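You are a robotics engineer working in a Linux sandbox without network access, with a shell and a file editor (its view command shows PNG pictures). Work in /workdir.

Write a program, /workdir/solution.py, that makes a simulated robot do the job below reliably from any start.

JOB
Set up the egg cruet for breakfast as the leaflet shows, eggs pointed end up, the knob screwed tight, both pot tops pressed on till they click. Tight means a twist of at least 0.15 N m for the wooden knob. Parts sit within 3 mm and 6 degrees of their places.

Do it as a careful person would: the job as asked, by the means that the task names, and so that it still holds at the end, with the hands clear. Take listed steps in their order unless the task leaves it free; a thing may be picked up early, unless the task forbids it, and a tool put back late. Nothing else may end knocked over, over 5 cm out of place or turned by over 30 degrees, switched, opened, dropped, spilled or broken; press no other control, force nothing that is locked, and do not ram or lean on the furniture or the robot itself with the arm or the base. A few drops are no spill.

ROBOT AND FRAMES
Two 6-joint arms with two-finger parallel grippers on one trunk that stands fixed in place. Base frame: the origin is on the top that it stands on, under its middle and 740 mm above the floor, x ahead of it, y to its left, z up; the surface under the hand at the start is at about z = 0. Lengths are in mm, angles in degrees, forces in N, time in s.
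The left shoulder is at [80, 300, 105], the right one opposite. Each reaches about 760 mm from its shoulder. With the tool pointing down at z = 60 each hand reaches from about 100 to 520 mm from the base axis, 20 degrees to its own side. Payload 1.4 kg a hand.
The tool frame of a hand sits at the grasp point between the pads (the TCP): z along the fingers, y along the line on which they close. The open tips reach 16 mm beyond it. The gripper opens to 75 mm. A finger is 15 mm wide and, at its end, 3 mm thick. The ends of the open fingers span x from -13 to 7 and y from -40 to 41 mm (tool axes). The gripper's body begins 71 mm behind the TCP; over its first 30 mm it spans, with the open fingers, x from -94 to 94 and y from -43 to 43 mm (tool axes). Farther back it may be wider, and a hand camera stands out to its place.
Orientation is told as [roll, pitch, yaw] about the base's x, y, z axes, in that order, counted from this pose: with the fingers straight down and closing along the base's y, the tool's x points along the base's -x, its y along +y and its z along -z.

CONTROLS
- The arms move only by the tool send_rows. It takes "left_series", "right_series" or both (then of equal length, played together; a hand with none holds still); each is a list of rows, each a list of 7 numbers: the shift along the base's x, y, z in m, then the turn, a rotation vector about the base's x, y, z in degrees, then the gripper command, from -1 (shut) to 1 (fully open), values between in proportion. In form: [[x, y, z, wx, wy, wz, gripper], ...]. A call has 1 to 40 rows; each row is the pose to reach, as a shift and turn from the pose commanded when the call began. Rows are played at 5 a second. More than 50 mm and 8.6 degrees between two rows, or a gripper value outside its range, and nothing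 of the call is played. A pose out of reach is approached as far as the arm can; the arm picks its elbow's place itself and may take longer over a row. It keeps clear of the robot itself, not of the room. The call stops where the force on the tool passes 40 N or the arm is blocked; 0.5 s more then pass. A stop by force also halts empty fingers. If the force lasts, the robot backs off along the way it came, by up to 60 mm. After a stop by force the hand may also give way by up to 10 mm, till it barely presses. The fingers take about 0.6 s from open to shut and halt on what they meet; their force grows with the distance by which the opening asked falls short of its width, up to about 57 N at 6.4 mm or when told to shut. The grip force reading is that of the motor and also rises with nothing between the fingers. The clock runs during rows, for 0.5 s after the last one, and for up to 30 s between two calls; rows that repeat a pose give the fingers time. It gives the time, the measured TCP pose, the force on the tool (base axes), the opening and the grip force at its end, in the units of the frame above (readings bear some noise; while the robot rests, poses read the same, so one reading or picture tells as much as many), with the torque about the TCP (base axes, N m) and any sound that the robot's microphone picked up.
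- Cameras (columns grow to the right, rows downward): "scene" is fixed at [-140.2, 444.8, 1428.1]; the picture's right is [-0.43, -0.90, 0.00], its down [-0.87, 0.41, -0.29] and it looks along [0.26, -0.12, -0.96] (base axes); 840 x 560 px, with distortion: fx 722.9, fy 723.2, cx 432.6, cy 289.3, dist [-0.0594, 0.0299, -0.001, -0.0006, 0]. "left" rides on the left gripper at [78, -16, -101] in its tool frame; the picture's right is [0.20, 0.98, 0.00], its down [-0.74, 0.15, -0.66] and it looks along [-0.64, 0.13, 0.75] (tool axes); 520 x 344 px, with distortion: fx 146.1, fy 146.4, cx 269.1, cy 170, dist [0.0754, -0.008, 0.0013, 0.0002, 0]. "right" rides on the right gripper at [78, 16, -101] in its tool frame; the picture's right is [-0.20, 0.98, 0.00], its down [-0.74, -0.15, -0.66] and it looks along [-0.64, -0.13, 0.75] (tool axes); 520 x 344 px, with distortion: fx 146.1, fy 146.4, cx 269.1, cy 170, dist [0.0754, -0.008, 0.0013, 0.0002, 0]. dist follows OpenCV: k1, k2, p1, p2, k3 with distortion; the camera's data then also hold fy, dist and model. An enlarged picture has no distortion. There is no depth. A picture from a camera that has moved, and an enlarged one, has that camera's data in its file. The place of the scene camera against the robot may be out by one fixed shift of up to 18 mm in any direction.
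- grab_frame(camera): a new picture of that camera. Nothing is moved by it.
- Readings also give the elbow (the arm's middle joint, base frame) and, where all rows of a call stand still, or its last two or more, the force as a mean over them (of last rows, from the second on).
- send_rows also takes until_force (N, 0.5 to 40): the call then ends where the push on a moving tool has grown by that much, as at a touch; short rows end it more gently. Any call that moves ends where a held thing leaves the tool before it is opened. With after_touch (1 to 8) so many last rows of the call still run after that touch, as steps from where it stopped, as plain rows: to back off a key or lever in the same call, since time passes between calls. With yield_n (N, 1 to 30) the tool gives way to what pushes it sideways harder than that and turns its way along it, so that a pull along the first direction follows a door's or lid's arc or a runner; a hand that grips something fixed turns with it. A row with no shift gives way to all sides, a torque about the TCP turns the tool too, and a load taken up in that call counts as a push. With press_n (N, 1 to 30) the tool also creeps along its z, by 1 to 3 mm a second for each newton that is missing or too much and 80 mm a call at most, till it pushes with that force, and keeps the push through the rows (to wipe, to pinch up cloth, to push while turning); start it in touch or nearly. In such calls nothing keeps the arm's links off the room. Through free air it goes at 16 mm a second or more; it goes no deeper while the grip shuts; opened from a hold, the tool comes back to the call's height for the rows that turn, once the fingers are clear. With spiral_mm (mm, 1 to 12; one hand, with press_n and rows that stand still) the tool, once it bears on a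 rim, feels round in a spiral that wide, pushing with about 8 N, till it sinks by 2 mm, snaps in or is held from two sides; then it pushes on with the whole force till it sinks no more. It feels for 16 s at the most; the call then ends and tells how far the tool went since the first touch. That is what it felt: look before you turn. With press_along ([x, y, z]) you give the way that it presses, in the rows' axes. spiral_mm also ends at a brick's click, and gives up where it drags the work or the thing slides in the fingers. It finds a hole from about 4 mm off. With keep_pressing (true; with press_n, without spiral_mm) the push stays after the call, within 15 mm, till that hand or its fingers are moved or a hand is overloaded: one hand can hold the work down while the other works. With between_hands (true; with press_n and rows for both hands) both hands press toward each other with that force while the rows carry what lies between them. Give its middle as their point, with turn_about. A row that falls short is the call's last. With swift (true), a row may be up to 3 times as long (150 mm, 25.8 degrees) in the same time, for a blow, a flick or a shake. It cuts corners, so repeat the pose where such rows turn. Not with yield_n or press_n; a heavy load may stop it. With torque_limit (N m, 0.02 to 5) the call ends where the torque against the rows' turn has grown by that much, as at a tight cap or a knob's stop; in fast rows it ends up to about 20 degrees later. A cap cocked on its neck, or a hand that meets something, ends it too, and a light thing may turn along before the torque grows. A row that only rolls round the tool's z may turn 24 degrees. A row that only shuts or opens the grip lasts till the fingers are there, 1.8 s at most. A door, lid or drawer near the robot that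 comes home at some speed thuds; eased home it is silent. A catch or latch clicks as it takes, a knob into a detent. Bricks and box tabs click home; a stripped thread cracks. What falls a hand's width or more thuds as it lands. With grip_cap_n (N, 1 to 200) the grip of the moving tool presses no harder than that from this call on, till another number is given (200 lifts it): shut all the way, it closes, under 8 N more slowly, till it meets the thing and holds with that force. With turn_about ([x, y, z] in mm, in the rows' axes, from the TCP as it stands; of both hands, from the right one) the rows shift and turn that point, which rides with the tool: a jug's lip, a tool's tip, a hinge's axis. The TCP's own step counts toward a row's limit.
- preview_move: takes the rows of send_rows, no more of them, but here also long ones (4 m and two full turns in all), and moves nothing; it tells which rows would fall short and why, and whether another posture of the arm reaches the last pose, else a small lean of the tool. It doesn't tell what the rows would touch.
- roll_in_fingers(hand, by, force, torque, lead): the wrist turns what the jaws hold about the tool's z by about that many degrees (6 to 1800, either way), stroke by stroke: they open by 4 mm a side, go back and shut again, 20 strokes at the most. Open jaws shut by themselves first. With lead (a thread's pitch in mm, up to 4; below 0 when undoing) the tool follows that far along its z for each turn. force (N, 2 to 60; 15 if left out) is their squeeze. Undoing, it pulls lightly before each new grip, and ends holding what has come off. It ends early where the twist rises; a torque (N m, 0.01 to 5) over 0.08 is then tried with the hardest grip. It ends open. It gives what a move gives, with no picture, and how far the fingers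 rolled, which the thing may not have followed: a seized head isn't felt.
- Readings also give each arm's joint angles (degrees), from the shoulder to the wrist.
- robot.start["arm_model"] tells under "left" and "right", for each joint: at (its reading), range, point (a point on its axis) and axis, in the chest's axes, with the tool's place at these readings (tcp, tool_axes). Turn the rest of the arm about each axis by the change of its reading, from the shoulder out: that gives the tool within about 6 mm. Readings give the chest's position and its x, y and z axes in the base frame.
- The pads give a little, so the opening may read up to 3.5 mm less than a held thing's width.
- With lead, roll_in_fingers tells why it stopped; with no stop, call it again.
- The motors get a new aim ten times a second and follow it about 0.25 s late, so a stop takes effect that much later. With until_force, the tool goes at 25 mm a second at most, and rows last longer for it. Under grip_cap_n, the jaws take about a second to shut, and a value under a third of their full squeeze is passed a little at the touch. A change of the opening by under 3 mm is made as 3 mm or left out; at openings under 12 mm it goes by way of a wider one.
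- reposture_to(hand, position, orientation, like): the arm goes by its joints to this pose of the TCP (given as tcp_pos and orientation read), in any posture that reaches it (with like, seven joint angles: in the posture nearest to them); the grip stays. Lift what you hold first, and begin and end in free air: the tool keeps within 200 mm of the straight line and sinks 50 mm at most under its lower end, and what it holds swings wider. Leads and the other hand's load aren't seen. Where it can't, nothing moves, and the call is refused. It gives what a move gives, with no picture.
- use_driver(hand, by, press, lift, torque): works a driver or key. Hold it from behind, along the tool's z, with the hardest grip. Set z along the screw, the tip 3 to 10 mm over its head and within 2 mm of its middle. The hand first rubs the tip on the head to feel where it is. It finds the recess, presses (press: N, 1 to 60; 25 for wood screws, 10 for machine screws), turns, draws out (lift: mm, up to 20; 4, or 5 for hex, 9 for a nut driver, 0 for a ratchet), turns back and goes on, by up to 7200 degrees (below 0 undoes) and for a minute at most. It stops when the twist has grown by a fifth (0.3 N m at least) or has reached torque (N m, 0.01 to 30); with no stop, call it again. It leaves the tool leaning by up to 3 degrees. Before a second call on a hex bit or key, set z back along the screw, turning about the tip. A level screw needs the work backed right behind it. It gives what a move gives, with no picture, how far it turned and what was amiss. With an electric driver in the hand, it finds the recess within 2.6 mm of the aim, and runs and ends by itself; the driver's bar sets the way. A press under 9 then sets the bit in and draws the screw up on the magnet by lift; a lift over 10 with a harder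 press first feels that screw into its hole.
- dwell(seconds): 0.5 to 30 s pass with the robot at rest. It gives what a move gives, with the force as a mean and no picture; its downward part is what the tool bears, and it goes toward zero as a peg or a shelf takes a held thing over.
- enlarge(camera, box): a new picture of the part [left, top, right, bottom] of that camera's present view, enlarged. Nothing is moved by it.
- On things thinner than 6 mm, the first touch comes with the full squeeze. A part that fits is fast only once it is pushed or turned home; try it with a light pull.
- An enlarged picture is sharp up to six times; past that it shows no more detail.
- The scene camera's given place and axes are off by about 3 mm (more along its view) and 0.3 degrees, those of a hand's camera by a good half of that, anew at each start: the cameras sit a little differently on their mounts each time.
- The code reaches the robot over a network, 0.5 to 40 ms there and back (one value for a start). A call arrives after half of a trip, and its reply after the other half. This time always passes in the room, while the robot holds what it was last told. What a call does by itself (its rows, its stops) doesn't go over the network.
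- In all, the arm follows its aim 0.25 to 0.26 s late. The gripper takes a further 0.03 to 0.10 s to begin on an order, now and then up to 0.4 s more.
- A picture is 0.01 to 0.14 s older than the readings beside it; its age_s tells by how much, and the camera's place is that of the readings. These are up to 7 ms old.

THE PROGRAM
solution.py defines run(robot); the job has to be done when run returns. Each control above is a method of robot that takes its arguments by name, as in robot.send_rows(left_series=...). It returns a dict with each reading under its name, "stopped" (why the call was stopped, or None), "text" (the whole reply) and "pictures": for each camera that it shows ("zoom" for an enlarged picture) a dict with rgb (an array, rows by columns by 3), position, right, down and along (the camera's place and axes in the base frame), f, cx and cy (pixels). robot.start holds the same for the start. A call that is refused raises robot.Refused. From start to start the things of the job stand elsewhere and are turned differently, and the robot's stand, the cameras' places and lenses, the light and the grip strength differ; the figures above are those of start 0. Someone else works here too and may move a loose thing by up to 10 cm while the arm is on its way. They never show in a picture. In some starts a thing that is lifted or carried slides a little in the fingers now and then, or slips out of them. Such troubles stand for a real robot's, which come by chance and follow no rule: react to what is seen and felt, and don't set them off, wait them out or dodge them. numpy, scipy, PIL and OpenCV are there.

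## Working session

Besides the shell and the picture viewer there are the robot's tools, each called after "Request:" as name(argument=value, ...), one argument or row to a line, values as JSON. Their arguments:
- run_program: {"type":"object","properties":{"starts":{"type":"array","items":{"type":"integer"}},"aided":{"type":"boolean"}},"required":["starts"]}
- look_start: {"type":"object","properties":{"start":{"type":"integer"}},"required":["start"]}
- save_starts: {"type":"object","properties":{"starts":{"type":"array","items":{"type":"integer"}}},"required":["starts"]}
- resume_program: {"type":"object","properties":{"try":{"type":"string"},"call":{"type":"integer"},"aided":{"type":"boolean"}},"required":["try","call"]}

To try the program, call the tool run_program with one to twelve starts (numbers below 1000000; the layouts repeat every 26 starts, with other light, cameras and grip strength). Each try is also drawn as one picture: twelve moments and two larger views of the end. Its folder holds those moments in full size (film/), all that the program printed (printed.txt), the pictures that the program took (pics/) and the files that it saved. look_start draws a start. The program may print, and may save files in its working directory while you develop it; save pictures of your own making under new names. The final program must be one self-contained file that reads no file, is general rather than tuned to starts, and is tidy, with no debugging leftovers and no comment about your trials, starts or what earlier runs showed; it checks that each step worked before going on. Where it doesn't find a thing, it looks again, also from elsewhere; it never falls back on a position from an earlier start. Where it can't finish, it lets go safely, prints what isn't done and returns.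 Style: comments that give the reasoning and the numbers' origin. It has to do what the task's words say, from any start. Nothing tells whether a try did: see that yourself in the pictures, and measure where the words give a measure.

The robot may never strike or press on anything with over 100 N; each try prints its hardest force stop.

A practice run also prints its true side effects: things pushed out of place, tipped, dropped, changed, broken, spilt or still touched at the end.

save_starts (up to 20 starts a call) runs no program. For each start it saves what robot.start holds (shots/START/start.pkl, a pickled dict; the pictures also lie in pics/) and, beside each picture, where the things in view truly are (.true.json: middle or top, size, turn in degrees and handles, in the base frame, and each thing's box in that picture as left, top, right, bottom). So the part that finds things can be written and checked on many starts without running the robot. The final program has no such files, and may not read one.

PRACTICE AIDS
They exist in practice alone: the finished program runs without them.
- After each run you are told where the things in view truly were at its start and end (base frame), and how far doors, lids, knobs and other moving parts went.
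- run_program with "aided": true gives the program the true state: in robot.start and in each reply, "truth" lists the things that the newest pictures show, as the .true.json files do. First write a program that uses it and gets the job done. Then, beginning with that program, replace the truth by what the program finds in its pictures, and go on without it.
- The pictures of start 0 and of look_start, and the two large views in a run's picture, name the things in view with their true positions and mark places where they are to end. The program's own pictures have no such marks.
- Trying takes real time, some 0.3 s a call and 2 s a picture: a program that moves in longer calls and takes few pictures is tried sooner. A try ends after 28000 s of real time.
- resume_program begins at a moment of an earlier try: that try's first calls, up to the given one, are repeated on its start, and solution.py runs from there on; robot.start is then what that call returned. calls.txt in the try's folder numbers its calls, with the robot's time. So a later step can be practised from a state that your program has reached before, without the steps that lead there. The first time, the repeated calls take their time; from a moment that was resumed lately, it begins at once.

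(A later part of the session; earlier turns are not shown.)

```bash
cd /workdir && cat src/i_job.py
```

```text
# ---------------------------------------------------------------- the job

class Job(Scout):
    def open_steps(self):
        """What is left to do, in the leaflet's order: the name, the parts not yet in place and their empty seats."""
        for name, seats in self.steps():
            empty = [s for s in seats if all(t.seat != s for t in self.all(name))]
            if empty or (name == "knob" and not self.tight):
                yield name, [t for t in self.all(name) if t.seat not in seats], empty

    def free_spots(self, relief, radius):
        """A dozen places, far apart, with room around them. The table surely reaches between the trays and the arms."""
        known = [t.world(grid(*extent(t.kind).T)) for t in self.all("tray") + self.all("base")]
        outline = Hull(np.vstack(known + [grid((60, 130), (-300, 300), (0, 10))]))
        cells = self.floor(TABLE[(outline.distance(TABLE + 5 * Z) < 0) & (TABLE[:, 0] > 130)])
        cells = cells[(relief.gap(cells, round(radius)) > -1.5) & (cells[:, 2] < PLATE)]
        spots = sorted(cells, key=lambda c: norm(c - (230, 0, 0)))[:1]
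        while 0 < len(spots) < min(14, len(cells)):
            spots.append(cells[np.argmax(cKDTree(spots).query(cells)[0])])
        return spots

    def relays(self, thing, relief):
        """Where a part may wait while the hand takes a new grip or the other hand takes over."""
        kind = thing.kind
        yaws = {"egg": (), "spoon": (), "gallery": (0.0, 45.0)}.get(kind, (0.0,))
        poses = [frame(spot) @ turn(Z, yaw) for yaw in yaws for spot in self.free_spots(relief, size_of(kind)[0] / 2 + 16)]
        if tilt_of(thing.pose) > 30 and kind != "gallery":
            # The wrist can't stand a part up from every side, so it may first have to be laid another way round.
            poses += [frame(spot) @ turn(Z, 45.0 * k) @ resting(kind, LYING[kind][0] * (-1 if thing.R[2, 0] > 0.5 else 1))
                      for spot in self.free_spots(relief, size_of(kind)[2] / 2 + 22)[:6] for k in range(8)]
        return [Seat(self.table, pose) for pose in poses] + self.racks(thing)

    def steer(self, arm, target, detail, within):
        """Looks and corrects till the held part, or else the tool, is at target().

        Each correction lands only within half a millimetre or so; after several, a little more must do.
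        """
        for attempt in range(8):
            self.look(arm, detail())
            self.check(arm)
            offset = arm.in_hand if arm.held else np.eye(4)
            miss = change(target(), arm.tool @ offset)
            say("  steer", miss)  #DEV
            if max(norm(miss[:2]), abs(miss[2]) / 2, norm(miss[3:]) / 2) < within + 0.2 * attempt:
                return
            arm.settle(target() @ inv(offset))
        raise Trouble(f"the {arm.hand} hand does not come to its mark")

    def check(self, arm):
        if arm.held and arm.width < 1.0:
            raise Slipped(f"the {arm.held.name} has slipped out")
        if arm.held and arm.held.count > 30 and arm.held.score < 0.3:
            raise Trouble(f"the {arm.held.name} has slid in the fingers")
        if self.missing:
            raise Lost(f"the {self.missing[0].name} is not where it was")

    def pick(self, move):
        arm, thing, grip, kind = move.arm, move.thing, move.grip, move.thing.kind

        def detail():
            return carry(arm.tool @ arm.in_hand if arm.held else thing.pose, thing.skin(4.0))

        self.park(self.other(arm))
        arm.jaws = opening_for(kind, grip, 8.0)
        self.travel(arm, arm.joints(shift(Z, rise_for(kind)) @ thing.pose @ grip))
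        for loose in [thing.root] + [thing] * bool(thing.doubt.any()):
            loose.doubt = np.maximum(loose.doubt, resting_doubt(loose, 1.5, True))
        self.steer(arm, lambda: shift(Z, rise_for(kind)) @ thing.pose @ grip, detail, 3.5)
        arm.settle(shift(Z, 0.5) @ thing.pose @ grip)
        self.steer(arm, lambda: shift(Z, 0.5) @ thing.pose @ grip, detail, 0.8 if kind == "egg" else 1.0)
        say("  thing", thing.name, thing.score, thing.count, thing.p)  #DEV
        if kind == "spoon" and tilt_of(thing.pose) > 80:
            arm.rise(-4.0)  # till the fingertips touch what it lies on
        arm.set_jaws(0.0, grip_cap_n=GRIPS[kind].squeeze)
        say("  shut", arm.width, arm.reply[arm.hand + "_gripper_force"], change(thing.pose @ grip, arm.tool), arm.force)  #DEV
        if not max(width_at(kind, grip) - 7, 0.9) < arm.width < width_at(kind, grip) + 3:
            raise Trouble(f"the fingers did not close on the {thing.name}")
        seat, thing.seat = self.perch(thing), None
        arm.held, arm.in_hand, arm.album = thing, inv(arm.tool) @ thing.pose, []
        heights = np.linspace(0, seat.depth + HOVER + 2, int(seat.depth / 7) + 4)[1:]
        arm.play(arm.joints(drawn_out(arm, seat, best_slant(arm, kind, seat, thing.pose @ grip)[0], heights) @ arm.tool))
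        if kind == "spoon":
            # Loosely held it could follow its hole; now its long handle must not lever it round.
            arm.set_jaws(0.0, grip_cap_n=45)
        self.look(arm, detail())
        self.check(arm)
        say("  lifted", arm.width, "tilt", tilt_of(thing.pose), arm.force)  #DEV

    def place(self, move):
        arm, thing, seat, kind = move.arm, move.thing, move.seat, move.thing.kind
        spin = yaw_of(move.grip_there @ arm.in_hand)
        spin = spin if kind in ROUND else 90.0 * round(spin / 90.0)
        points, slant = thing.skin(4.0), best_slant(arm, kind, seat, seat.pose @ turn(Z, spin) @ inv(arm.in_hand))[0]
        # Pressed onto a slot's near rim a spoon slides in, on the far rim it slides off. So it is aimed a millimetre
        # toward the camera, and after a miss to either side of that.
        near = move.grip_there[0, 0]
        aims = list(1.15 * near + np.copysign(0.9, near) * np.array([0, 1, -1, 0, 2])) if kind == "spoon" else [0.0] * 3

        def goal(height=0.0):
            return drawn_out(arm, seat, slant, height) @ seat.pose @ shift(X, aims[0]) @ turn(Z, spin)

        def hover(height):
            if tilt_of(move.grip_there @ arm.in_hand) > 8:
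                raise Trouble(f"the {thing.name} has turned in the fingers")
            return goal(seat.depth + height)

        def detail():
            return np.r_[carry(arm.tool @ arm.in_hand, points), carry(goal(max(seat.depth - 20, -5)), points[points[:, 2] < 12])]

        self.park(self.other(arm))
        corners = way_to(self, arm, arm.joints(hover(HOVER) @ inv(arm.in_hand)))
        if len(corners) > 2 and norm(change(*arm.tool_at(corners[-2:]))[:2]) < 120:
            # A look before going down among the other parts: they may have been moved meanwhile.
            self.follow(arm, corners[:-1])
            self.look(arm, carry(arm.tool @ arm.in_hand, points))
            self.check(arm)
            corners = way_to(self, arm, arm.joints(hover(HOVER) @ inv(arm.in_hand)))
        self.follow(arm, corners)
        # An egg is let go just over its seat, so that the fingertips stay off the rim; the others stop on a catch or thread.
        short = {"egg": 3.0, "top": 1.5, "knob": 6.0}.get(kind, 0.0) * (seat is move.goal)
        while aims:
            self.steer(arm, lambda: hover(HOVER), detail, 7.0)
            arm.settle(hover(4.5) @ inv(arm.in_hand))
            self.steer(arm, lambda: hover(4.0), detail, 0.7 if seat.depth else 1.5)
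            self.robot.state(self, "bring", "hovering")  #DEV
            arm.heard = ""
            if self.sink(arm, lambda height: goal(short + height), seat.depth - short, 5.0 if kind == "egg" else 2.0):
                break
            self.look(arm, detail())
            if thing.p[2] < goal(short + 2.0)[2, 3] and norm(change(goal(), thing.pose)[:2]) < 6:
                break
            heights = np.linspace(thing.p[2] - goal()[2, 3], seat.depth + HOVER + 2, int(seat.depth / 10) + 4)
            arm.play(arm.joints(goal(heights[1:]) @ inv(goal(heights[0])) @ arm.tool))
            arm.album = []
            del aims[0]
        else:
            raise Trouble(f"the {thing.name} does not go in")
        if seat is move.goal and kind == "top":
            self.snap(arm)
        if seat is move.goal and kind == "knob":
            self.twist(arm, 100.0, 8.0)
        spin = yaw_of(inv(seat.pose) @ arm.tool @ arm.in_hand) if kind == "spoon" else spin * (kind not in ROUND)
        arm.set_jaws(arm.width + 13.0)
        thing.pose = shift(Z, short if kind == "knob" else 0.0) @ seat.pose @ turn(Z, spin)
        arm.held, thing.seat = None, seat if seat.depth else None
        arm.rise(rise_for(kind), 8.0)
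        self.inspect(arm, thing)

    def sink(self, arm, way, depth, enough=2.0):
        """Lowers the held part along way(height), pressing with a few newtons at most. Says if it got low `enough`."""
        def height():
            return (arm.tool @ arm.in_hand - way(0.0))[2, 3]

        def on_course():
            return norm(change(way(height()), arm.tool @ arm.in_hand)[:2]) < 7.0 or not depth

        def command(lag):
            """Joint friction alone makes the hand lag by up to 4 mm. More is resistance, and is met with a straight push."""
            push = height() - aimed - 3.0 if lag > 5.0 else 0.0
            return arm.joints(way(aimed + push) @ inv(arm.in_hand)) + arm.pressing(push / arm.give())

        # A spoon is not shaken: its tip would stay put and its bowl turn in the fingers.
        aimed, sent, patience, shaken = height(), arm.q, 3.0 + 3.0 * arm.give(), not depth or arm.held.kind == "spoon"
        while height() > 0.7 and on_course():
            lag = height() - aimed
            if lag < patience:
                step = min(height() + 1.5, 7.0 if height() > depth - 6 else 4.0 if lag > 4 else 18.0)
                aimed -= step
                before, sent = sent, command(lag)
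                arm.nudge(sent - before, int(step / 4) + 3)
            elif shaken or height() < enough:
                break
            else:
                # Caught on a rim: small widening circles let it find the opening.
                angles = np.arange(1, 19) * np.pi / 3
                circles = np.c_[np.cos(angles), np.sin(angles), 0 * angles] * (1.0 + angles[:, None] / 7)
                arm.play(arm.joints(frame(np.r_[circles, np.zeros((1, 3))]) @ arm.tool))
                shaken = True
                say("  SHAKEN")  #DEV
            say("  sink", aimed, height(), arm.force, change(way(height()), arm.tool @ arm.in_hand))  #DEV
        reached = height() < enough and on_course()
        if height() - aimed > 4.0:
            aimed = height() - 3.0
            arm.nudge(command(0.0) - sent, 4)
        if not reached:  #DEV
            say("  MISSED", height())  #DEV
        return reached

    def snap(self, arm):
        """Presses a top harder and harder till it clicks; a catch takes up to 25 N, and the robot stops at 40."""
        arm.set_jaws(0.0, grip_cap_n=50)
        load = 0.0
        while load < 36 and not arm.clicked:
            arm.bear(4.0)
            load += 4.0
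            say("  press", load, arm.tool[:3, 3], arm.force)  #DEV
        if load and not arm.reply["stopped"]:
            arm.bear(-load)

    def inspect(self, arm, thing):
        """Measures how a part that was just let go sits. If it is askew, it counts as loose again."""
        expected = inv(thing.root.pose) @ thing.pose if thing.seat else thing.pose
        thing.doubt = np.array([1.5, 1.5, 1.5, 2, 2, 0 if thing.kind in SPINLESS else 3])
        pictures, screens = self.look(arm, thing.world(thing.skin(4.0)))
        self.check(arm)
        if thing.score < 0.45:
            thing.doubt = np.array([4, 4, 4, 6, 6, 0 if thing.kind in SPINLESS else 8.0])
            hunt(pictures, thing, screens + self.things)
        expected = thing.root.pose @ expected if thing.seat else expected
        off, slant = middle_of(thing.kind, thing.pose) - middle_of(thing.kind, expected), tilt_of(thing.pose)
        say("  PLACED", thing.name, thing.score, thing.count, off, slant, yaw_of(inv(expected) @ thing.pose))  #DEV
        thing.doubt = resting_doubt(thing, 1.0)
        unsnapped = thing.kind == "top" and thing.seat and not arm.clicked and off[2] > 0.5
        # A spoon hangs straight by itself once it is in its slot, and its distance from the camera is hard to tell.
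        askew = norm(off) > (5.0 if thing.kind == "spoon" else 3.0) or slant > 6.0
        if thing.seat and thing.count > 30 and (askew or unsnapped):
            thing.seat = Seat(thing.seat.host, inv(thing.seat.host.pose) @ thing.pose, thing.seat.depth)
            raise Trouble(f"the {thing.name} does not sit right")
        # A seat holds a part to half a millimetre, which is better than the pictures tell; but for the gallery's.
        snug = bool(thing.seat) and thing.kind != "gallery"
        thing.pose, thing.doubt = frame(off * (1, 1, 0) * (not snug)) @ expected, thing.doubt * (not snug or thing.kind == "spoon")

    def twist(self, arm, most, stride):
        """Turns the gripped knob clockwise about the rod, as far as the arm can. Returns the angle and whether it stalled.

        The torque reading wanders by 0.1 N m while the knob runs free, so twice the 0.15 N m asked for is the limit.
        """
        start, axis, angles = arm.tool, frame(self.one("base").p), stride * np.arange(1, min(int(most / stride), 20) + 1)
        q = arm.joints(shift(Z, -angles / 360) @ axis @ turn(Z, -angles) @ inv(axis) @ start)
        free = arm.play(q[np.cumprod(arm.slack(q) > 2) > 0], torque_limit=0.32)
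        return -change(start, arm.tool)[5], not free

    def tighten(self):
        """Screws the knob down stroke by stroke. Its height, 1 mm less for each turn, shows whether it follows."""
        knob, base = self.one("knob"), self.one("base")

        def hold(arm, lean, headings):
            x, y, _ = base.p - arm.foot[:3, 3]
            return frame(np.r_[base.p[:2], knob.p[2]]) @ grip_pose("knob", np.degrees(np.arctan2(y, x)) + headings, lean)

        def half_stroke(arm, lean):
            able = (posture_costs(arm, arm.joints(hold(arm, lean, np.outer((1, -1), range(4, 81, 4))))) < 1.4).all(0)
            above = arm.joints(shift(Z, rise_for("knob")) @ hold(arm, lean, 0.0))
            return 4.0 * np.cumprod(able).sum() * np.isfinite(posture_costs(arm, above))

        def swing(heading):
            now = wrap(yaw_of(arm.tool) - yaw_of(hold(arm, lean, 0.0)))
            arm.play(arm.joints(hold(arm, lean, np.linspace(now, heading, int(abs(heading - now) / 8) + 2)[1:])))

        def detail():
            return knob.world(knob.skin(4.0))

        arm, lean = max(itertools.product(self.arms, range(0, 50, 5)), key=lambda c: half_stroke(*c) - 0.1 * c[1])
        half = half_stroke(arm, lean)
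        self.robot.state(self, "bring", "tighten")  #DEV
        say("TIGHTEN", arm.hand, lean, half)  #DEV
        self.busy = (arm, hold(arm, lean, 0.0))
        self.park(self.other(arm))
        arm.jaws = 42.0
        self.travel(arm, arm.joints(shift(Z, rise_for("knob")) @ hold(arm, lean, 0.0)))
        self.steer(arm, lambda: shift(Z, rise_for("knob")) @ hold(arm, lean, 0.0), detail, 3.5)
        arm.settle(hold(arm, lean, 0.0))
        record, turned, stalled = [], 0.0, False
        while not self.tight:
            swing(half)
            knob.doubt = np.array([0, 0, 1.5, 0, 0, 0])
            self.steer(arm, lambda: hold(arm, lean, half), detail, 1.8)
            home = knob.p[2] < KNOB_HOME + 1.0
            record.append((turned, knob.p[2]))
            earlier = [height for angle, height in record if angle < turned - 500]
            stuck = len(record) > 70 or (earlier and earlier[-1] - knob.p[2] < 0.5)
            if stuck and not home:
                raise Trouble("the knob does not go down")
            # At 40 N the pads slip at about 0.5 N m: far more than is asked for, too little to strip the thread.
            arm.set_jaws(0.0, grip_cap_n=40)
            arm.bear(2.0)
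            proof = stalled and home
            angle, stalled = self.twist(arm, *((45.0, 3.0) if proof else (2 * half, 8.0)))
            say("  stroke", knob.p[2], knob.score, turned, angle, stalled, arm.torque, yaw_of(base.pose))  #DEV
            turned += angle
            self.tight = bool((proof and stalled) or stuck)
            arm.set_jaws(42.0)
        swing(0.0)
        arm.rise(rise_for("knob"), 8.0)

    def bring(self, things, seats):
        """Fills one of the seats: the hardest first, while there is most room, with the part that suits it best."""
        things = [t for t in things if any(arm.held is t for arm in self.arms)] or things
        for arm in self.arms:
            if arm.held and arm.held not in things:
                self.put_down(arm)
        moves = [min((plan(self, thing, seat) for thing in things), key=lambda m: m.cost) for seat in seats]
        move = max(moves, key=lambda m: m.cost if np.isfinite(m.cost) else -1)
        for _ in range(6):
            self.robot.state(self, "bring", move.thing.name)  #DEV
            say("MOVE", move.thing.name, move.arm.hand, move.cost, move.thing.p.round(), "to", move.seat.pose[:3, 3].round(), "lean", round(np.degrees(np.arctan2(-move.grip[2,0],-move.grip[2,2]))), "yaw", round(yaw_of(move.grip)), "" if move.seat is move.goal else "RELAY")  #DEV
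            if np.isinf(move.cost):
                for arm in self.arms:
                    if arm.held:
                        self.put_down(arm)
                # Perhaps it does not lie as it seemed to.
                self.lose(move.thing)
                raise Hopeless(f"no hand can bring the {move.thing.name} to its place")
            if not move.arm.held:
                self.busy = (move.arm, move.thing.pose @ move.grip)
                self.pick(move)
            self.busy = (move.arm, move.seat.pose @ move.grip_there)
            self.place(move)
            if move.seat == move.goal:
                return
            move = plan(self, move.thing, move.goal)
        raise Trouble(f"the {move.thing.name} gets no nearer to its place")

    def put_down(self, arm):
        """Lowers whatever is in the hand onto a free spot till it touches, however it is held, and lets go."""
        thing, self.busy = arm.held, (arm, arm.tool)
        spots = self.free_spots(Relief([t for t in self.things if t is not thing] + [self.stand]), 45)
        x, y, z = min(spots, key=lambda s: abs(norm(s - arm.foot[:3, 3]) - 280), default=(170, 0, 0))
        heading = np.degrees(np.arctan2(y - arm.foot[1, 3], x - arm.foot[0, 3]))
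        self.travel(arm, arm.joints(frame((x, y, z + size_of(thing.kind).max() + 25)) @ aim(heading, 10.0)))
        arm.in_hand, low = np.eye(4), frame((x, y, z + 19)) @ aim(heading, 10.0)
        self.sink(arm, lambda height: shift(Z, height) @ low, 0.0)
        self.let_go(arm)
        raise Lost(f"the {thing.name} had to be put down")

    def let_go(self, arm):
        width = arm.width
        if arm.held:
            arm.held.pose, width = arm.tool @ arm.in_hand, max(width, width_at(arm.held.kind, inv(arm.in_hand)))
            self.lose(arm.held)
        arm.held = None
        if arm.jaws == 0:
            arm.set_jaws(width + 13.0)
        self.withdraw(arm)

    def withdraw(self, arm):
        """Straight up out of whatever the hand is in, as far as it easily goes."""
        heights = np.arange(0.0, max(190 - arm.tool[2, 3], 1), 10)
        able = np.cumprod(arm.slack(arm.joints(shift(Z, heights) @ arm.tool)) > 1).sum()
        if able > 1:
            arm.rise(heights[able - 1])

    def recover(self, trouble):
        """Gets the hand clear, remembers not to try just the same again, and finds what has gone astray."""
        (arm, tool), self.busy = self.busy, (None, None)
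        if arm and not isinstance(trouble, (Lost, Slipped)):
            self.shunned.append((arm.hand, tool))
        arm = next((a for a in self.arms if a.held), arm)
        if arm:
            if arm.held and not isinstance(trouble, Slipped):
                self.withdraw(arm)
                if arm.held.score < 0.3:
                    self.put_down(arm)
            else:
                self.let_go(arm)
        if self.missing or isinstance(trouble, Lost):
            self.survey(arm)

    def assemble(self):
        for arm in self.arms:
            # The hands start lower than the tallest things, so they first rise where they are.
            arm.play(rows_along([arm.q, posture(arm.q[0], norm(chain(arm.q)[-1][:2, 3]), 200.0)]))
        self.work(Lost())

    def work(self, trouble):
        setbacks = 0
        while setbacks < 8:
            try:
                if trouble:
                    self.recover(trouble)
                trouble = None
                _, things, seats = next(self.open_steps(), (None, None, None))
                if things is None:
                    return
                if seats:
                    self.bring(things, seats)
                else:
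                    self.tighten()
                setbacks = max(setbacks - 2, 0)
            except (Trouble, self.robot.Refused) as error:
                say("TROUBLE", error)  #DEV
                print("Setback:", error)
                trouble, setbacks = error, setbacks + (4 if isinstance(error, Hopeless) else 1)

    def finish(self):
        """Leaves both hands empty and clear, and says what is not done."""
        for arm in sorted(self.arms, key=lambda a: a.tool[2, 3]):
            for action in [self.put_down] * bool(arm.held and arm.width >= 1.0) + [self.let_go, self.park]:
                try:
                    action(arm)
                except (Trouble, self.robot.Refused):
                    continue
        undone = [f"{len(seats)} x {name}" if seats else "tightening the knob" for name, _, seats in self.open_steps()]
        print("Not done: " + ", ".join(undone) if undone else "The cruet is set up.")


def run(robot):
    job = Job(robot)
    try:
        job.assemble()
    finally:
        job.finish()
```

Request:
run_program(
  starts=[200,201],
)

```text
start 200: the program ran to its end; ended at 1474 s after 1119 calls; force stops 0; side effects: none; picture: runs/032_start200/film.png
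truly, at the start (base frame, mm): cruet base middle [315.0, 217.0, 63.0], turned -90.0 degrees; column middle [432.0, 418.0, 45.0], turned -92.0 degrees; teal egg cup middle [86.0, 616.0, 23.0], turned -106.0 degrees; boiled egg middle [344.0, 592.0, 32.0], turned -92.0 degrees; teal egg cup middle [112.0, 455.0, 23.0], turned 164.0 degrees; boiled egg middle [341.0, 507.0, 32.0], turned -92.0 degrees; teal egg cup middle [243.0, 426.0, 27.0], turned -92.0 degrees; boiled egg middle [439.0, 588.0, 32.0], turned -92.0 degrees; teal egg cup middle [337.0, 422.0, 27.0], turned -92.0 degrees; boiled egg middle [436.0, 503.0, 32.0], turned -92.0 degrees; salt pot middle [350.0, -98.0, 31.0], turned -90.0 degrees; pepper pot middle [350.0, -164.0, 31.0], turned -90.0 degrees; spoon gallery middle [335.0, -5.0, 13.0], turned -78.0 degrees; egg spoon middle [440.0, 2.0, 61.0], turned -90.0 degrees; egg spoon middle [440.0, -48.0, 61.0], turned -90.0 degrees; egg spoon middle [440.0, -98.0, 61.0], turned -90.0 degrees
truly, at the end (base frame, mm): cruet base middle [315.0, 217.0, 63.0], turned -90.0 degrees; column middle [316.0, 217.0, 55.0], turned -121.0 degrees; teal egg cup middle [268.0, 169.0, 37.0], turned 74.0 degrees; boiled egg middle [268.0, 169.0, 67.0], turned 178.0 degrees; teal egg cup middle [363.0, 265.0, 37.0], turned 134.0 degrees; boiled egg middle [268.0, 264.0, 67.0], turned -167.0 degrees; teal egg cup middle [363.0, 169.0, 37.0], turned -153.0 degrees; boiled egg middle [364.0, 265.0, 67.0], turned -166.0 degrees; teal egg cup middle [267.0, 265.0, 37.0], turned -153.0 degrees; boiled egg middle [363.0, 169.0, 67.0], turned -167.0 degrees; salt pot middle [315.0, 315.0, 41.0], turned -45.0 degrees; pepper pot middle [315.0, 118.0, 41.0], turned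 -62.0 degrees; spoon gallery middle [315.0, 217.0, 104.0], turned 0.0 degrees; egg spoon middle [316.0, 253.0, 83.0], turned 180.0 degrees; egg spoon middle [279.0, 216.0, 83.0], turned -90.0 degrees; egg spoon middle [316.0, 181.0, 83.0], turned 0.0 degrees
Setback: the cup is not where it was
The cruet is set up.

start 201: the program ran to its end; ended at 1520 s after 1227 calls; force stops 0; side effects: none; picture: runs/032_start201/film.png
truly, at the start (base frame, mm): cruet base middle [322.0, 122.0, 63.0], turned -88.0 degrees; column middle [430.0, 322.0, 45.0], turned -90.0 degrees; teal egg cup middle [105.0, 520.0, 23.0], turned -63.0 degrees; boiled egg middle [335.0, 492.0, 32.0], turned -90.0 degrees; teal egg cup middle [257.0, 427.0, 27.0], turned 76.0 degrees; boiled egg middle [335.0, 407.0, 32.0], turned -90.0 degrees; teal egg cup middle [240.0, 322.0, 27.0], turned -90.0 degrees; boiled egg middle [430.0, 492.0, 32.0], turned -90.0 degrees; teal egg cup middle [335.0, 322.0, 27.0], turned -90.0 degrees; boiled egg middle [430.0, 407.0, 32.0], turned -90.0 degrees; salt pot middle [350.0, -198.0, 31.0], turned -90.0 degrees; pepper pot middle [350.0, -264.0, 31.0], turned -90.0 degrees; spoon gallery middle [335.0, -105.0, 13.0], turned -78.0 degrees; egg spoon middle [440.0, -98.0, 61.0], turned -90.0 degrees; egg spoon middle [440.0, -148.0, 61.0], turned -90.0 degrees; egg spoon middle [440.0, -198.0, 61.0], turned -90.0 degrees
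truly, at the end (base frame, mm): cruet base middle [322.0, 122.0, 63.0], turned -88.0 degrees; column middle [322.0, 122.0, 55.0], turned -88.0 degrees; teal egg cup middle [372.0, 75.0, 37.0], turned 165.0 degrees; boiled egg middle [276.0, 72.0, 67.0], turned -177.0 degrees; teal egg cup middle [276.0, 71.0, 37.0], turned -56.0 degrees; boiled egg middle [272.0, 167.0, 67.0], turned -132.0 degrees; teal egg cup middle [272.0, 167.0, 37.0], turned -88.0 degrees; boiled egg middle [372.0, 75.0, 67.0], turned -147.0 degrees; teal egg cup middle [368.0, 171.0, 37.0], turned -88.0 degrees; boiled egg middle [369.0, 171.0, 67.0], turned -133.0 degrees; salt pot middle [318.0, 220.0, 41.0], turned -58.0 degrees; pepper pot middle [327.0, 23.0, 41.0], turned -57.0 degrees; spoon gallery middle [322.0, 122.0, 104.0], turned -88.0 degrees; egg spoon middle [321.0, 157.0, 83.0], turned -178.0 degrees; egg spoon middle [324.0, 85.0, 83.0], turned 2.0 degrees; egg spoon middle [287.0, 120.0, 83.0], turned -88.0 degrees
Setback: the right hand does not come to its mark
Setback: the right hand does not come to its mark
Setback: the right hand does not come to its mark
Setback: the right hand does not come to its mark
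The cruet is set up.
```

View /workdir/runs/032_start201/film.png

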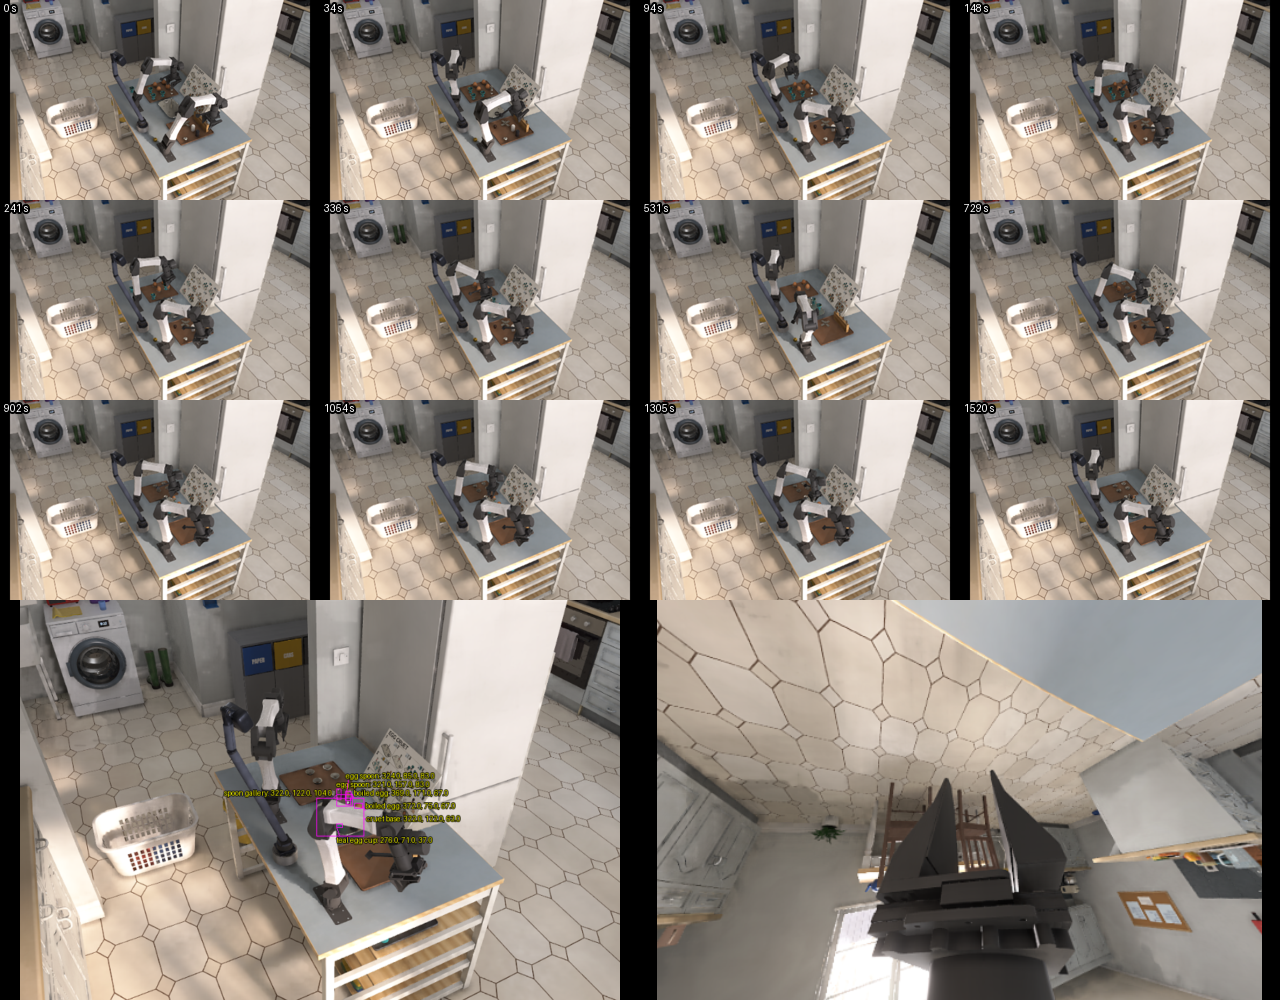

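```bash
cd /workdir && cp solution.py dev/old/solution_run32.py && cp -r src dev/old/src_run32 && ls runs/032_start201 runs/032_start201/film && cat src/g_plan.py src/h_scout.py
```

```text
runs/032_start201:
calls.txt
film
film.png
pics
printed.txt
solution.py

runs/032_start201/film:
00_0s.png
01_34s.png
02_94s.png
03_148s.png
04_241s.png
05_336s.png
06_531s.png
07_729s.png
08_902s.png
09_1054s.png
10_1305s.png
11_1520s.png
# ---------------------------------------------------------------- choosing grips and ways

Grip = collections.namedtuple("Grip", "height depth squeeze")
# How high on a part the pads meet it, how far beyond the TCP they do so, and their force in N.
GRIPS = {
    "column": Grip(40.5, 6.0, 25),
    "cup": Grip(43.0, 6.0, 15),
    "egg": Grip(24.3, 10.0, 6),
    "pot": Grip(33.0, 6.0, 20),
    "top": Grip(10.0, 9.5, 30),
    "gallery": Grip(14.5, 10.5, 30),
    "knob": Grip(21.5, 7.0, 15),
    "spoon": Grip(89.7, 5.0, 20),
}
HOVER = 10.0  # how far over a seat's mouth a part is carried
HOP = 8.0  # what setting a part down on the way costs, on the scale of `grip_costs`


def grip_pose(kind, heading, lean):
    return shift(Z, GRIPS[kind].height) @ aim(np.asarray(heading, float), lean) @ frame((1.0, 0, -GRIPS[kind].depth))


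def grips_of(kind, lying):
    """Tool poses in the part's frame. Those in one row are the same to the part, by its symmetry."""
    headings = {"gallery": [[0, 90, 180, 270]], "spoon": [[0], [90], [180], [270]]}.get(kind, [range(0, 360, 15)])
    leans = [*range(-45, 56, 5)] + [-135, -120, -105, -90, -75, -60, 65, 75, 90, 105, 120, 135] * (kind != "spoon")
    grips = [grip_pose(kind, row, lean) for row in headings for lean in leans]
    if lying and kind == "spoon":
        # It lies so flat that the lower corner of the 9 mm fingertips may pass its middle by only 2.5 mm.
        grips += [grip_pose(kind, [heading], lean) @ shift(Z, (2.5 - 4.5 * abs(np.cos(np.radians(lean)))) - 11.0)
                  for heading in (0, 180) for lean in (-105, -90, -75, -60, 60, 75, 90, 105)]
    if lying and kind in ("knob", "pot"):
        # In a tight corner, these can also be taken by their two ends.
        grips += [shift(Z, size_of(kind)[2] / 2) @ aim(np.array(headings[0], float), 90.0) @ turn(Z, roll) @ frame((1.0, 0, -8.0))
                  for roll in (90.0, -90.0)]
    # The slim parts are taken 2.5 mm less deep when they lie, which keeps the fingertips 5 mm over the table.
    return np.array(grips) @ shift(Z, -2.5 * (lying and kind in ("knob", "column")))


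def width_at(kind, grip):
    return {"column": 23.0, "gallery": 21.1}.get(kind) or size_of(kind)[np.abs(grip[:3, 1]).argmax()]


def opening_for(kind, grip, spare):
    return min(round(width_at(kind, grip) + 2 * spare), 75)


def rise_for(kind):
    """How far the hand must rise from its grip for the fingertips to pass over the part."""
    return size_of(kind)[2] - GRIPS[kind].height - GRIPS[kind].depth + 26.0


def posture_costs(arm, q):
    spare, room = arm.slack(q), own_room(q)
    return np.where((spare < 2) | (room < 8), np.inf, np.maximum(8 - spare, 0) / 3 + np.maximum(35 - room, 0) / 6)


def drawn_out(arm, seat, slant, height):
    """The motion that draws a part so high out of its seat, leaning toward the arm by `slant` degrees as it comes free."""
    mouth = seat.pose[:3, 3] + seat.depth * Z
    # The wrist needs about a degree of lean for each 5 mm of height.
    lean = np.maximum(slant + (np.asarray(height) - seat.depth) / 5, 0) * (slant > 0)
    return frame(mouth) @ turn(unit(np.cross(mouth - arm.foot[:3, 3], Z)), lean) @ shift(Z, height) @ frame(-mouth)


def best_slant(arm, kind, seat, tools):
    """The slant at which to leave or enter a seat, and its cost. Only the gallery's short, roomy slots allow any."""
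    slants = np.array([6.5, 4.0, 1.5, 0.0] if seat.host.kind == "gallery" else [0.0])

    def cost(slant, height):
        return posture_costs(arm, arm.joints(drawn_out(arm, seat, slant, height) @ tools)) + slant ** 2 / 12

    # The way is hardest at its top, or where the leaning begins.
    costs = np.array([np.maximum(cost(s, max(rise_for(kind), seat.depth + HOVER)), cost(s, seat.depth - 5 * s)) for s in slants])
    return slants[costs.argmin(0)], costs.min(0)


def grip_costs(arm, kind, grips, seat, relief, spare, shunned):
    """How awkward each grip is for a part in this seat: about 1 for a small drawback, infinite if it can't be done."""
    pose, depth = seat.pose, seat.depth
    tools = pose @ grips
    q = arm.joints(tools)
    cost = np.maximum(posture_costs(arm, q), best_slant(arm, kind, seat, tools)[1])
    if kind == "knob" and depth:
        # It must be turned clockwise a little, three headings, before the thread holds it.
        cost[np.isinf([np.roll(cost, k, axis=1) for k in (1, 2, 3)]).any(0)] = np.inf
    # At 15 degrees of lean the camera sees both the foot of a part and the place under it.
    lean = np.degrees(np.arctan2(-tools[..., 2, 0], -tools[..., 2, 2]))
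    cost += np.abs(lean - 15) ** 1.5 / 150 + (q[..., 5] / 110) ** 2
    # Held by its faces, a spoon shows the camera only its edge.
    cost += 2.0 * (kind == "spoon") * np.abs(grips[..., 0, 1])
    cost += np.where(np.abs(tools[..., 2, 1]) > 0.2, np.inf, 100 * tools[..., 2, 1] ** 2)
    for hand, tool in shunned:
        cost += 5.0 * (hand == arm.hand) * np.exp(-(change(tool, tools) ** 2).sum(-1) / 30 ** 2)
    for row in np.flatnonzero(np.isfinite(cost).any(1)):
        able = np.isfinite(cost[row])
        hand = hand_points(opening_for(kind, grips[row, 0], spare))
        points = carry(tools[row, able], hand)
        for margin, price in ((2, np.inf), (6, 2.5), (12, 1.0)):
            cost[row, able] += np.where(relief.gap(points, margin).min(-1) < -1.0, price, 0)
        cost[row, able] += np.maximum(14 - relief.gap(points[:, hand[:, 2] < -15], 6).min(-1), 0).clip(0, 14) / 4
        # The robot keeps its hands well away from the mast at the origin; the other arm's shoulder can't be swung aside.
        cost[row, able] += np.maximum(110 - norm(points[..., :2], axis=-1).min(-1), 0) / 10
        cost[row, able] += np.maximum(100 - norm(np.linspace(arm.foot[:2, 3], pose[:2, 3], 20), axis=1).min(), 0) / 5
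        cost[row, able] += np.where(norm(points[..., :2] - arm.foot[:2, 3] * (1, -1), axis=-1).min(-1) < 110, np.inf, 0)
        # The camera must see the mouth of the seat from above it, and the part as it is gripped.
        lens = (tools[row, able] @ arm.mount)[:, :3, 3]
        for eye, mark in ((lens + (depth + 5) * Z, pose[:3, 3] + (depth + 6) * Z), (lens, tools[row, able, :3, 3])):
            sight = mark + np.linspace(0.13, 1, 30)[:, None, None] * (eye - mark)
            cost[row, able] += 1.5 * (relief.gap(sight, 2).min(0) < 0) + 1.0 * (relief.gap(sight, 6).min(0) < 0)
    return cost


Move = collections.namedtuple("Move", "cost thing goal arm grip seat grip_there")


def plan(bench, thing, goal):
    """The first move of the best chain of moves that brings the thing to its goal."""
    relief = Relief([t for t in bench.things if t is not thing] + [bench.stand])
    grips = grips_of(thing.kind, tilt_of(thing.pose) > 30)

    def costs(seat, spare):
        return np.array([grip_costs(arm, thing.kind, grips, seat, relief, spare, bench.shunned) for arm in bench.arms])

    here = np.full((2,) + grips.shape[:2], np.inf)
    for a, arm in enumerate(bench.arms):
        if arm.held is thing:
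            # The grip as it truly is takes the place of the one most like it.
            row, column = np.unravel_index(np.argmin(norm(rotvec(grips @ arm.in_hand), axis=-1)), grips.shape[:2])
            grips[row], here[a, row] = grips[row] @ inv(arm.in_hand @ grips[row, column]), 0.0
    if np.isinf(here).all():
        here = costs(bench.perch(thing), 8.0)
    seats, there = [goal], costs(goal, 6.0)[None]
    if (here.min(-1) + there.min(-1)).min() > HOP + 1:
        seats += bench.relays(thing, relief)
        there = np.array([there[0]] + [costs(s, 8.0) for s in seats[1:]])
    best = there.min(-1)
    links = (best[:, None] + best).min((2, 3)) + HOP
    to_go = np.where(np.arange(len(seats)) == 0, 0.0, np.inf)
    for _ in range(3):
        to_go = np.minimum(to_go, (links + to_go).min(1))
    total = here.min(-1) + best + to_go[:, None, None]
    s, a, row = np.unravel_index(np.argmin(total), total.shape)
    return Move(total.min(), thing, goal, bench.arms[a], grips[row, here[a, row].argmin()], seats[s], grips[row, there[s, a, row].argmin()])


def posture(swing, reach=250.0, height=220.0, heading=0.0, lean=25.0):
    return joints_for(turn(Z, swing) @ frame((reach, 0, height)) @ aim(heading, lean))


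def way_to(bench, arm, goal):
    """Corners of the shortest clear way to the joint angles `goal`, through poses above and around both ends."""
    relief = Relief([t for t in bench.things if t is not arm.held] + [bench.stand])
    other = bench.other(arm).body(bench.other(arm).q)
    points = np.r_[hand_points(round(arm.width)), carry(arm.in_hand, arm.held.skin(4.0)) if arm.held else hand_points(round(arm.jaws))[:80]]

    def around(q):
        tool, (ahead, across, _) = arm.tool_at(q), rot(q[0] * Z).T
        shifts = grid((0, -70), (0, -60, 60), (0, 25, 60, 105, 160))[1:] @ [ahead, across, Z]
        # A hand that leans farther reaches higher.
        tries = arm.joints(frame(tool[:3, 3] + shifts[:, None], rot(np.outer((0, -12, -25, -45), across)) @ tool[:3, :3]))
        return [row[able][0] for row, able in zip(tries, arm.slack(tries) > 1) if able.any()] + [posture(q[0], height=270.0, lean=30.0)]

    nodes = np.array([arm.q, goal] + around(arm.q) + around(goal))
    # The ends may be tight; what counts is that the way from them, and straight over them, is no tighter.
    ends = carry(arm.tool_at(nodes[:2]), points)
    leeway = {margin: np.minimum(relief.gap(ends, margin + 2) - 1, least) for margin, least in ((0, 4.0), (6, 2.0))}

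    def toll(a, b):
        q, at = rows_along(nodes[[a, b]], 0.25), [k for k in (a, b) if k < 2]
        swept = carry(arm.tool_at(q), points)
        over = np.abs(swept - ends[:, None])[..., :2].max(-1) < 4
        over[at] = True
        if (any((relief.gap(swept, margin) < np.where(over, least[:, None], 4.0).min(0)).any() for margin, least in leeway.items())
                or own_room(q).min() < (own_room(nodes[:2]) - 2)[at].min(initial=25.0) or other.distance(swept[::3, ::5]).min() < 25):
            return np.inf
        return 1.0 * (relief.gap(swept, 12).min(1) < 6).sum() + 0.35 * (relief.gap(swept, 24).min(1) < 18).sum()

    lengths, weighed = np.abs(nodes[:, None] - nodes).max(-1) / 60 + 0.3, set()
    while True:
        total, before = dijkstra(lengths, indices=0, return_predecessors=True)
        if np.isinf(total[1]):
            raise Trouble(f"no clear way for the {arm.hand} hand")
        route = [1]
        while route[0]:
            route.insert(0, before[route[0]])
        legs = set(zip(route, route[1:])) - weighed
        if not legs:
            return nodes[route]
        for leg in legs:
            lengths[leg] += toll(*leg)
        weighed |= legs
# ---------------------------------------------------------------- moving about and looking around

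class Scout(Bench):
    def travel(self, arm, goal):
        self.follow(arm, way_to(self, arm, goal))

    def follow(self, arm, corners):
        say("travel", arm.hand, len(corners), corners[-1].round())  #DEV
        arrived = arm.play(rows_along(corners, 0.7 if arm.held else 1.0))
        arm.rest = np.eye(4)
        if not arrived:
            raise Trouble(f"the {arm.hand} hand was stopped on its way: {arm.reply['stopped']}")
        if np.abs(arm.q - corners[-1]).max() > 6:
            raise Trouble(f"the {arm.hand} hand did not get where it was sent")

    def park(self, arm):
        goal = posture(55.0 * SIDE[arm.hand])
        if np.abs(arm.q - goal).max() > 10:
            self.travel(arm, goal)

    def calibrate(self, arm):
        """Looks at the known things from four unlike postures, which tells most of the arm's errors."""
        offsets = np.array([t.p for t in self.things if t.kind != "leaflet"] + [(330, 0, 0)]) - arm.foot[:3, 3]
        x, y, _ = np.exp(-norm(offsets, axis=1) / 120) @ offsets
        swing, fingers = np.clip(np.degrees(np.arctan2(y, x)), -45, 45), False
        for by, reach, heading, lean in ((0, 260, 0, 20), (-15, 280, 50, 35), (15, 330, -50, 35), (0, 380, 0, 25)):
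            self.travel(arm, posture(swing + by, reach, 190.0, heading, lean))
            fingers = fingers or self.find_fingers(arm)
            try:
                self.look(arm)
            except Lost:
                continue
        say("errors", fingers, arm.errors)  #DEV

    def scene_scans(self, thorough):
        """Searches with the scene camera, the arms swung aside one way and then another. Returns which cells it saw."""
        whole = Picture(self.robot.start["pictures"]["scene"], self.eye)
        searched = np.zeros(len(TABLE), bool)
        for _ in range(3):
            left = ~searched & whole.shows(TABLE + 15 * Z, [self.stand] + self.all("leaflet")) & (thorough | (self.remoteness(TABLE) == 0))
            cells, parks = TABLE[left], {}
            for arm in self.arms:
                choices = [posture(swing * SIDE[arm.hand]) for swing in (55, 35, 75, 15, 95, -5, 115, -35)]
                parks[arm] = min(choices, key=lambda q: arm.body(q).hides(cells + 15 * Z, self.eye.p) @ (1 + 2 * (cells[:, 0] > 180)))
            bodies = [arm.body(q) for arm, q in parks.items()]
            corners = cells[:, None] + grid((-15, 15), (-15, 15), 15)
            searched[left] = whole.shows(corners.reshape(-1, 3), bodies).reshape(-1, 4).all(1)
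            if (searched & left).sum() < 12:
                break
            for arm in sorted(self.arms, key=lambda a: -parks[a][0] * SIDE[a.hand]):
                self.travel(arm, parks[arm])
            self.scan("scene", self.picture("scene", self.eye), TABLE[searched & left], [self.stand] + bodies, thorough)
            if not self.missing:
                break
        return searched

    def in_range(self, picture, screens):
        """Which table cells a hand camera shows well enough to search them."""
        inside = picture.holds(picture.project(TABLE + 20 * Z), 25)
        return inside & picture.shows(TABLE + 20 * Z, screens) & (norm(TABLE - picture.camera.p, axis=1) < 420)

    def hand_scan(self, arm, cells, thorough):
        (wide,), screens = self.look(arm)
        cells = TABLE[cells & self.in_range(wide, screens)]
        if len(cells):
            self.scan(arm.hand, wide, cells, screens, thorough)

    def sweep(self, hope, thorough):
        """Searches with the hand cameras, first where `hope`, a weight for each table cell, is greatest."""
        stations, shows = [], []
        for arm, swing, reach, heading in itertools.product(self.arms, range(-45, 116, 20), (220, 330), (0, -65, 65)):
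            q = posture(swing * SIDE[arm.hand], reach, 175.0, heading, 15.0)
            picture = Picture(self.robot.start["pictures"][arm.hand], Thing("camera", arm.tool_at(q) @ arm.mount))
            hand = Thing("hand", arm.tool_at(q), solids=hand_solids(arm.width), margin=8.0)
            if np.isfinite(posture_costs(arm, q)) and not arm.held:
                stations.append((arm, q))
                shows.append(self.in_range(picture, [hand, self.stand] + self.things))
        shows, times = np.array(shows), np.zeros(len(TABLE))
        for _ in range(10 if thorough else 6):
            best = np.argmax(shows @ (hope * 0.1 ** times))
            arm, q = stations[best]
            self.park(self.other(arm))
            self.travel(arm, q)
            self.hand_scan(arm, times < 3, thorough)
            if not self.missing:
                break
            times += shows[best]
            shows[best] = False

    def survey(self, nearby=None):
        """Finds what is missing: with the camera of a hand that is `nearby`, then the scene camera, then both hands'."""
        self.robot.state(self, "bring", "survey")  #DEV
        if nearby and self.missing:
            self.hand_scan(nearby, cKDTree([t.p * (1, 1, 0) for t in self.missing]).query(TABLE)[0] < 150, False)
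            if not self.missing:
                return
        for thorough in (False, True):
            searched = self.scene_scans(thorough)
            say("missing", [t.name for t in self.missing])  #DEV
            if not all(arm.sightings for arm in self.arms):
                for arm in self.arms:
                    self.park(self.other(arm))
                    self.calibrate(arm)
                # The scene camera set the frame that everything is known in; the arms tell where the robot stands in it.
                self.stand.pose = frame(np.mean([arm.errors[:3] for arm in self.arms], axis=0) * (1, 1, 0))
            if self.missing:
                unseen = ~searched | np.any([t.hides(TABLE + 20 * Z, self.eye.p) for t in self.things], axis=0)
                landmarks = [t.p for t in self.missing if t.p.any()] or [t.p for t in self.all("tray")] + [(330, 0, 0)]
                self.sweep((0.15 + unseen) * np.exp(-(cKDTree(landmarks).query(TABLE)[0] / (300 + 200 * thorough)) ** 2), thorough)
            self.robot.state(self, "bring", "surveyed")  #DEV
            if not self.missing:
                return
        raise Hopeless("found no " + ", ".join(t.name for t in self.missing))
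```

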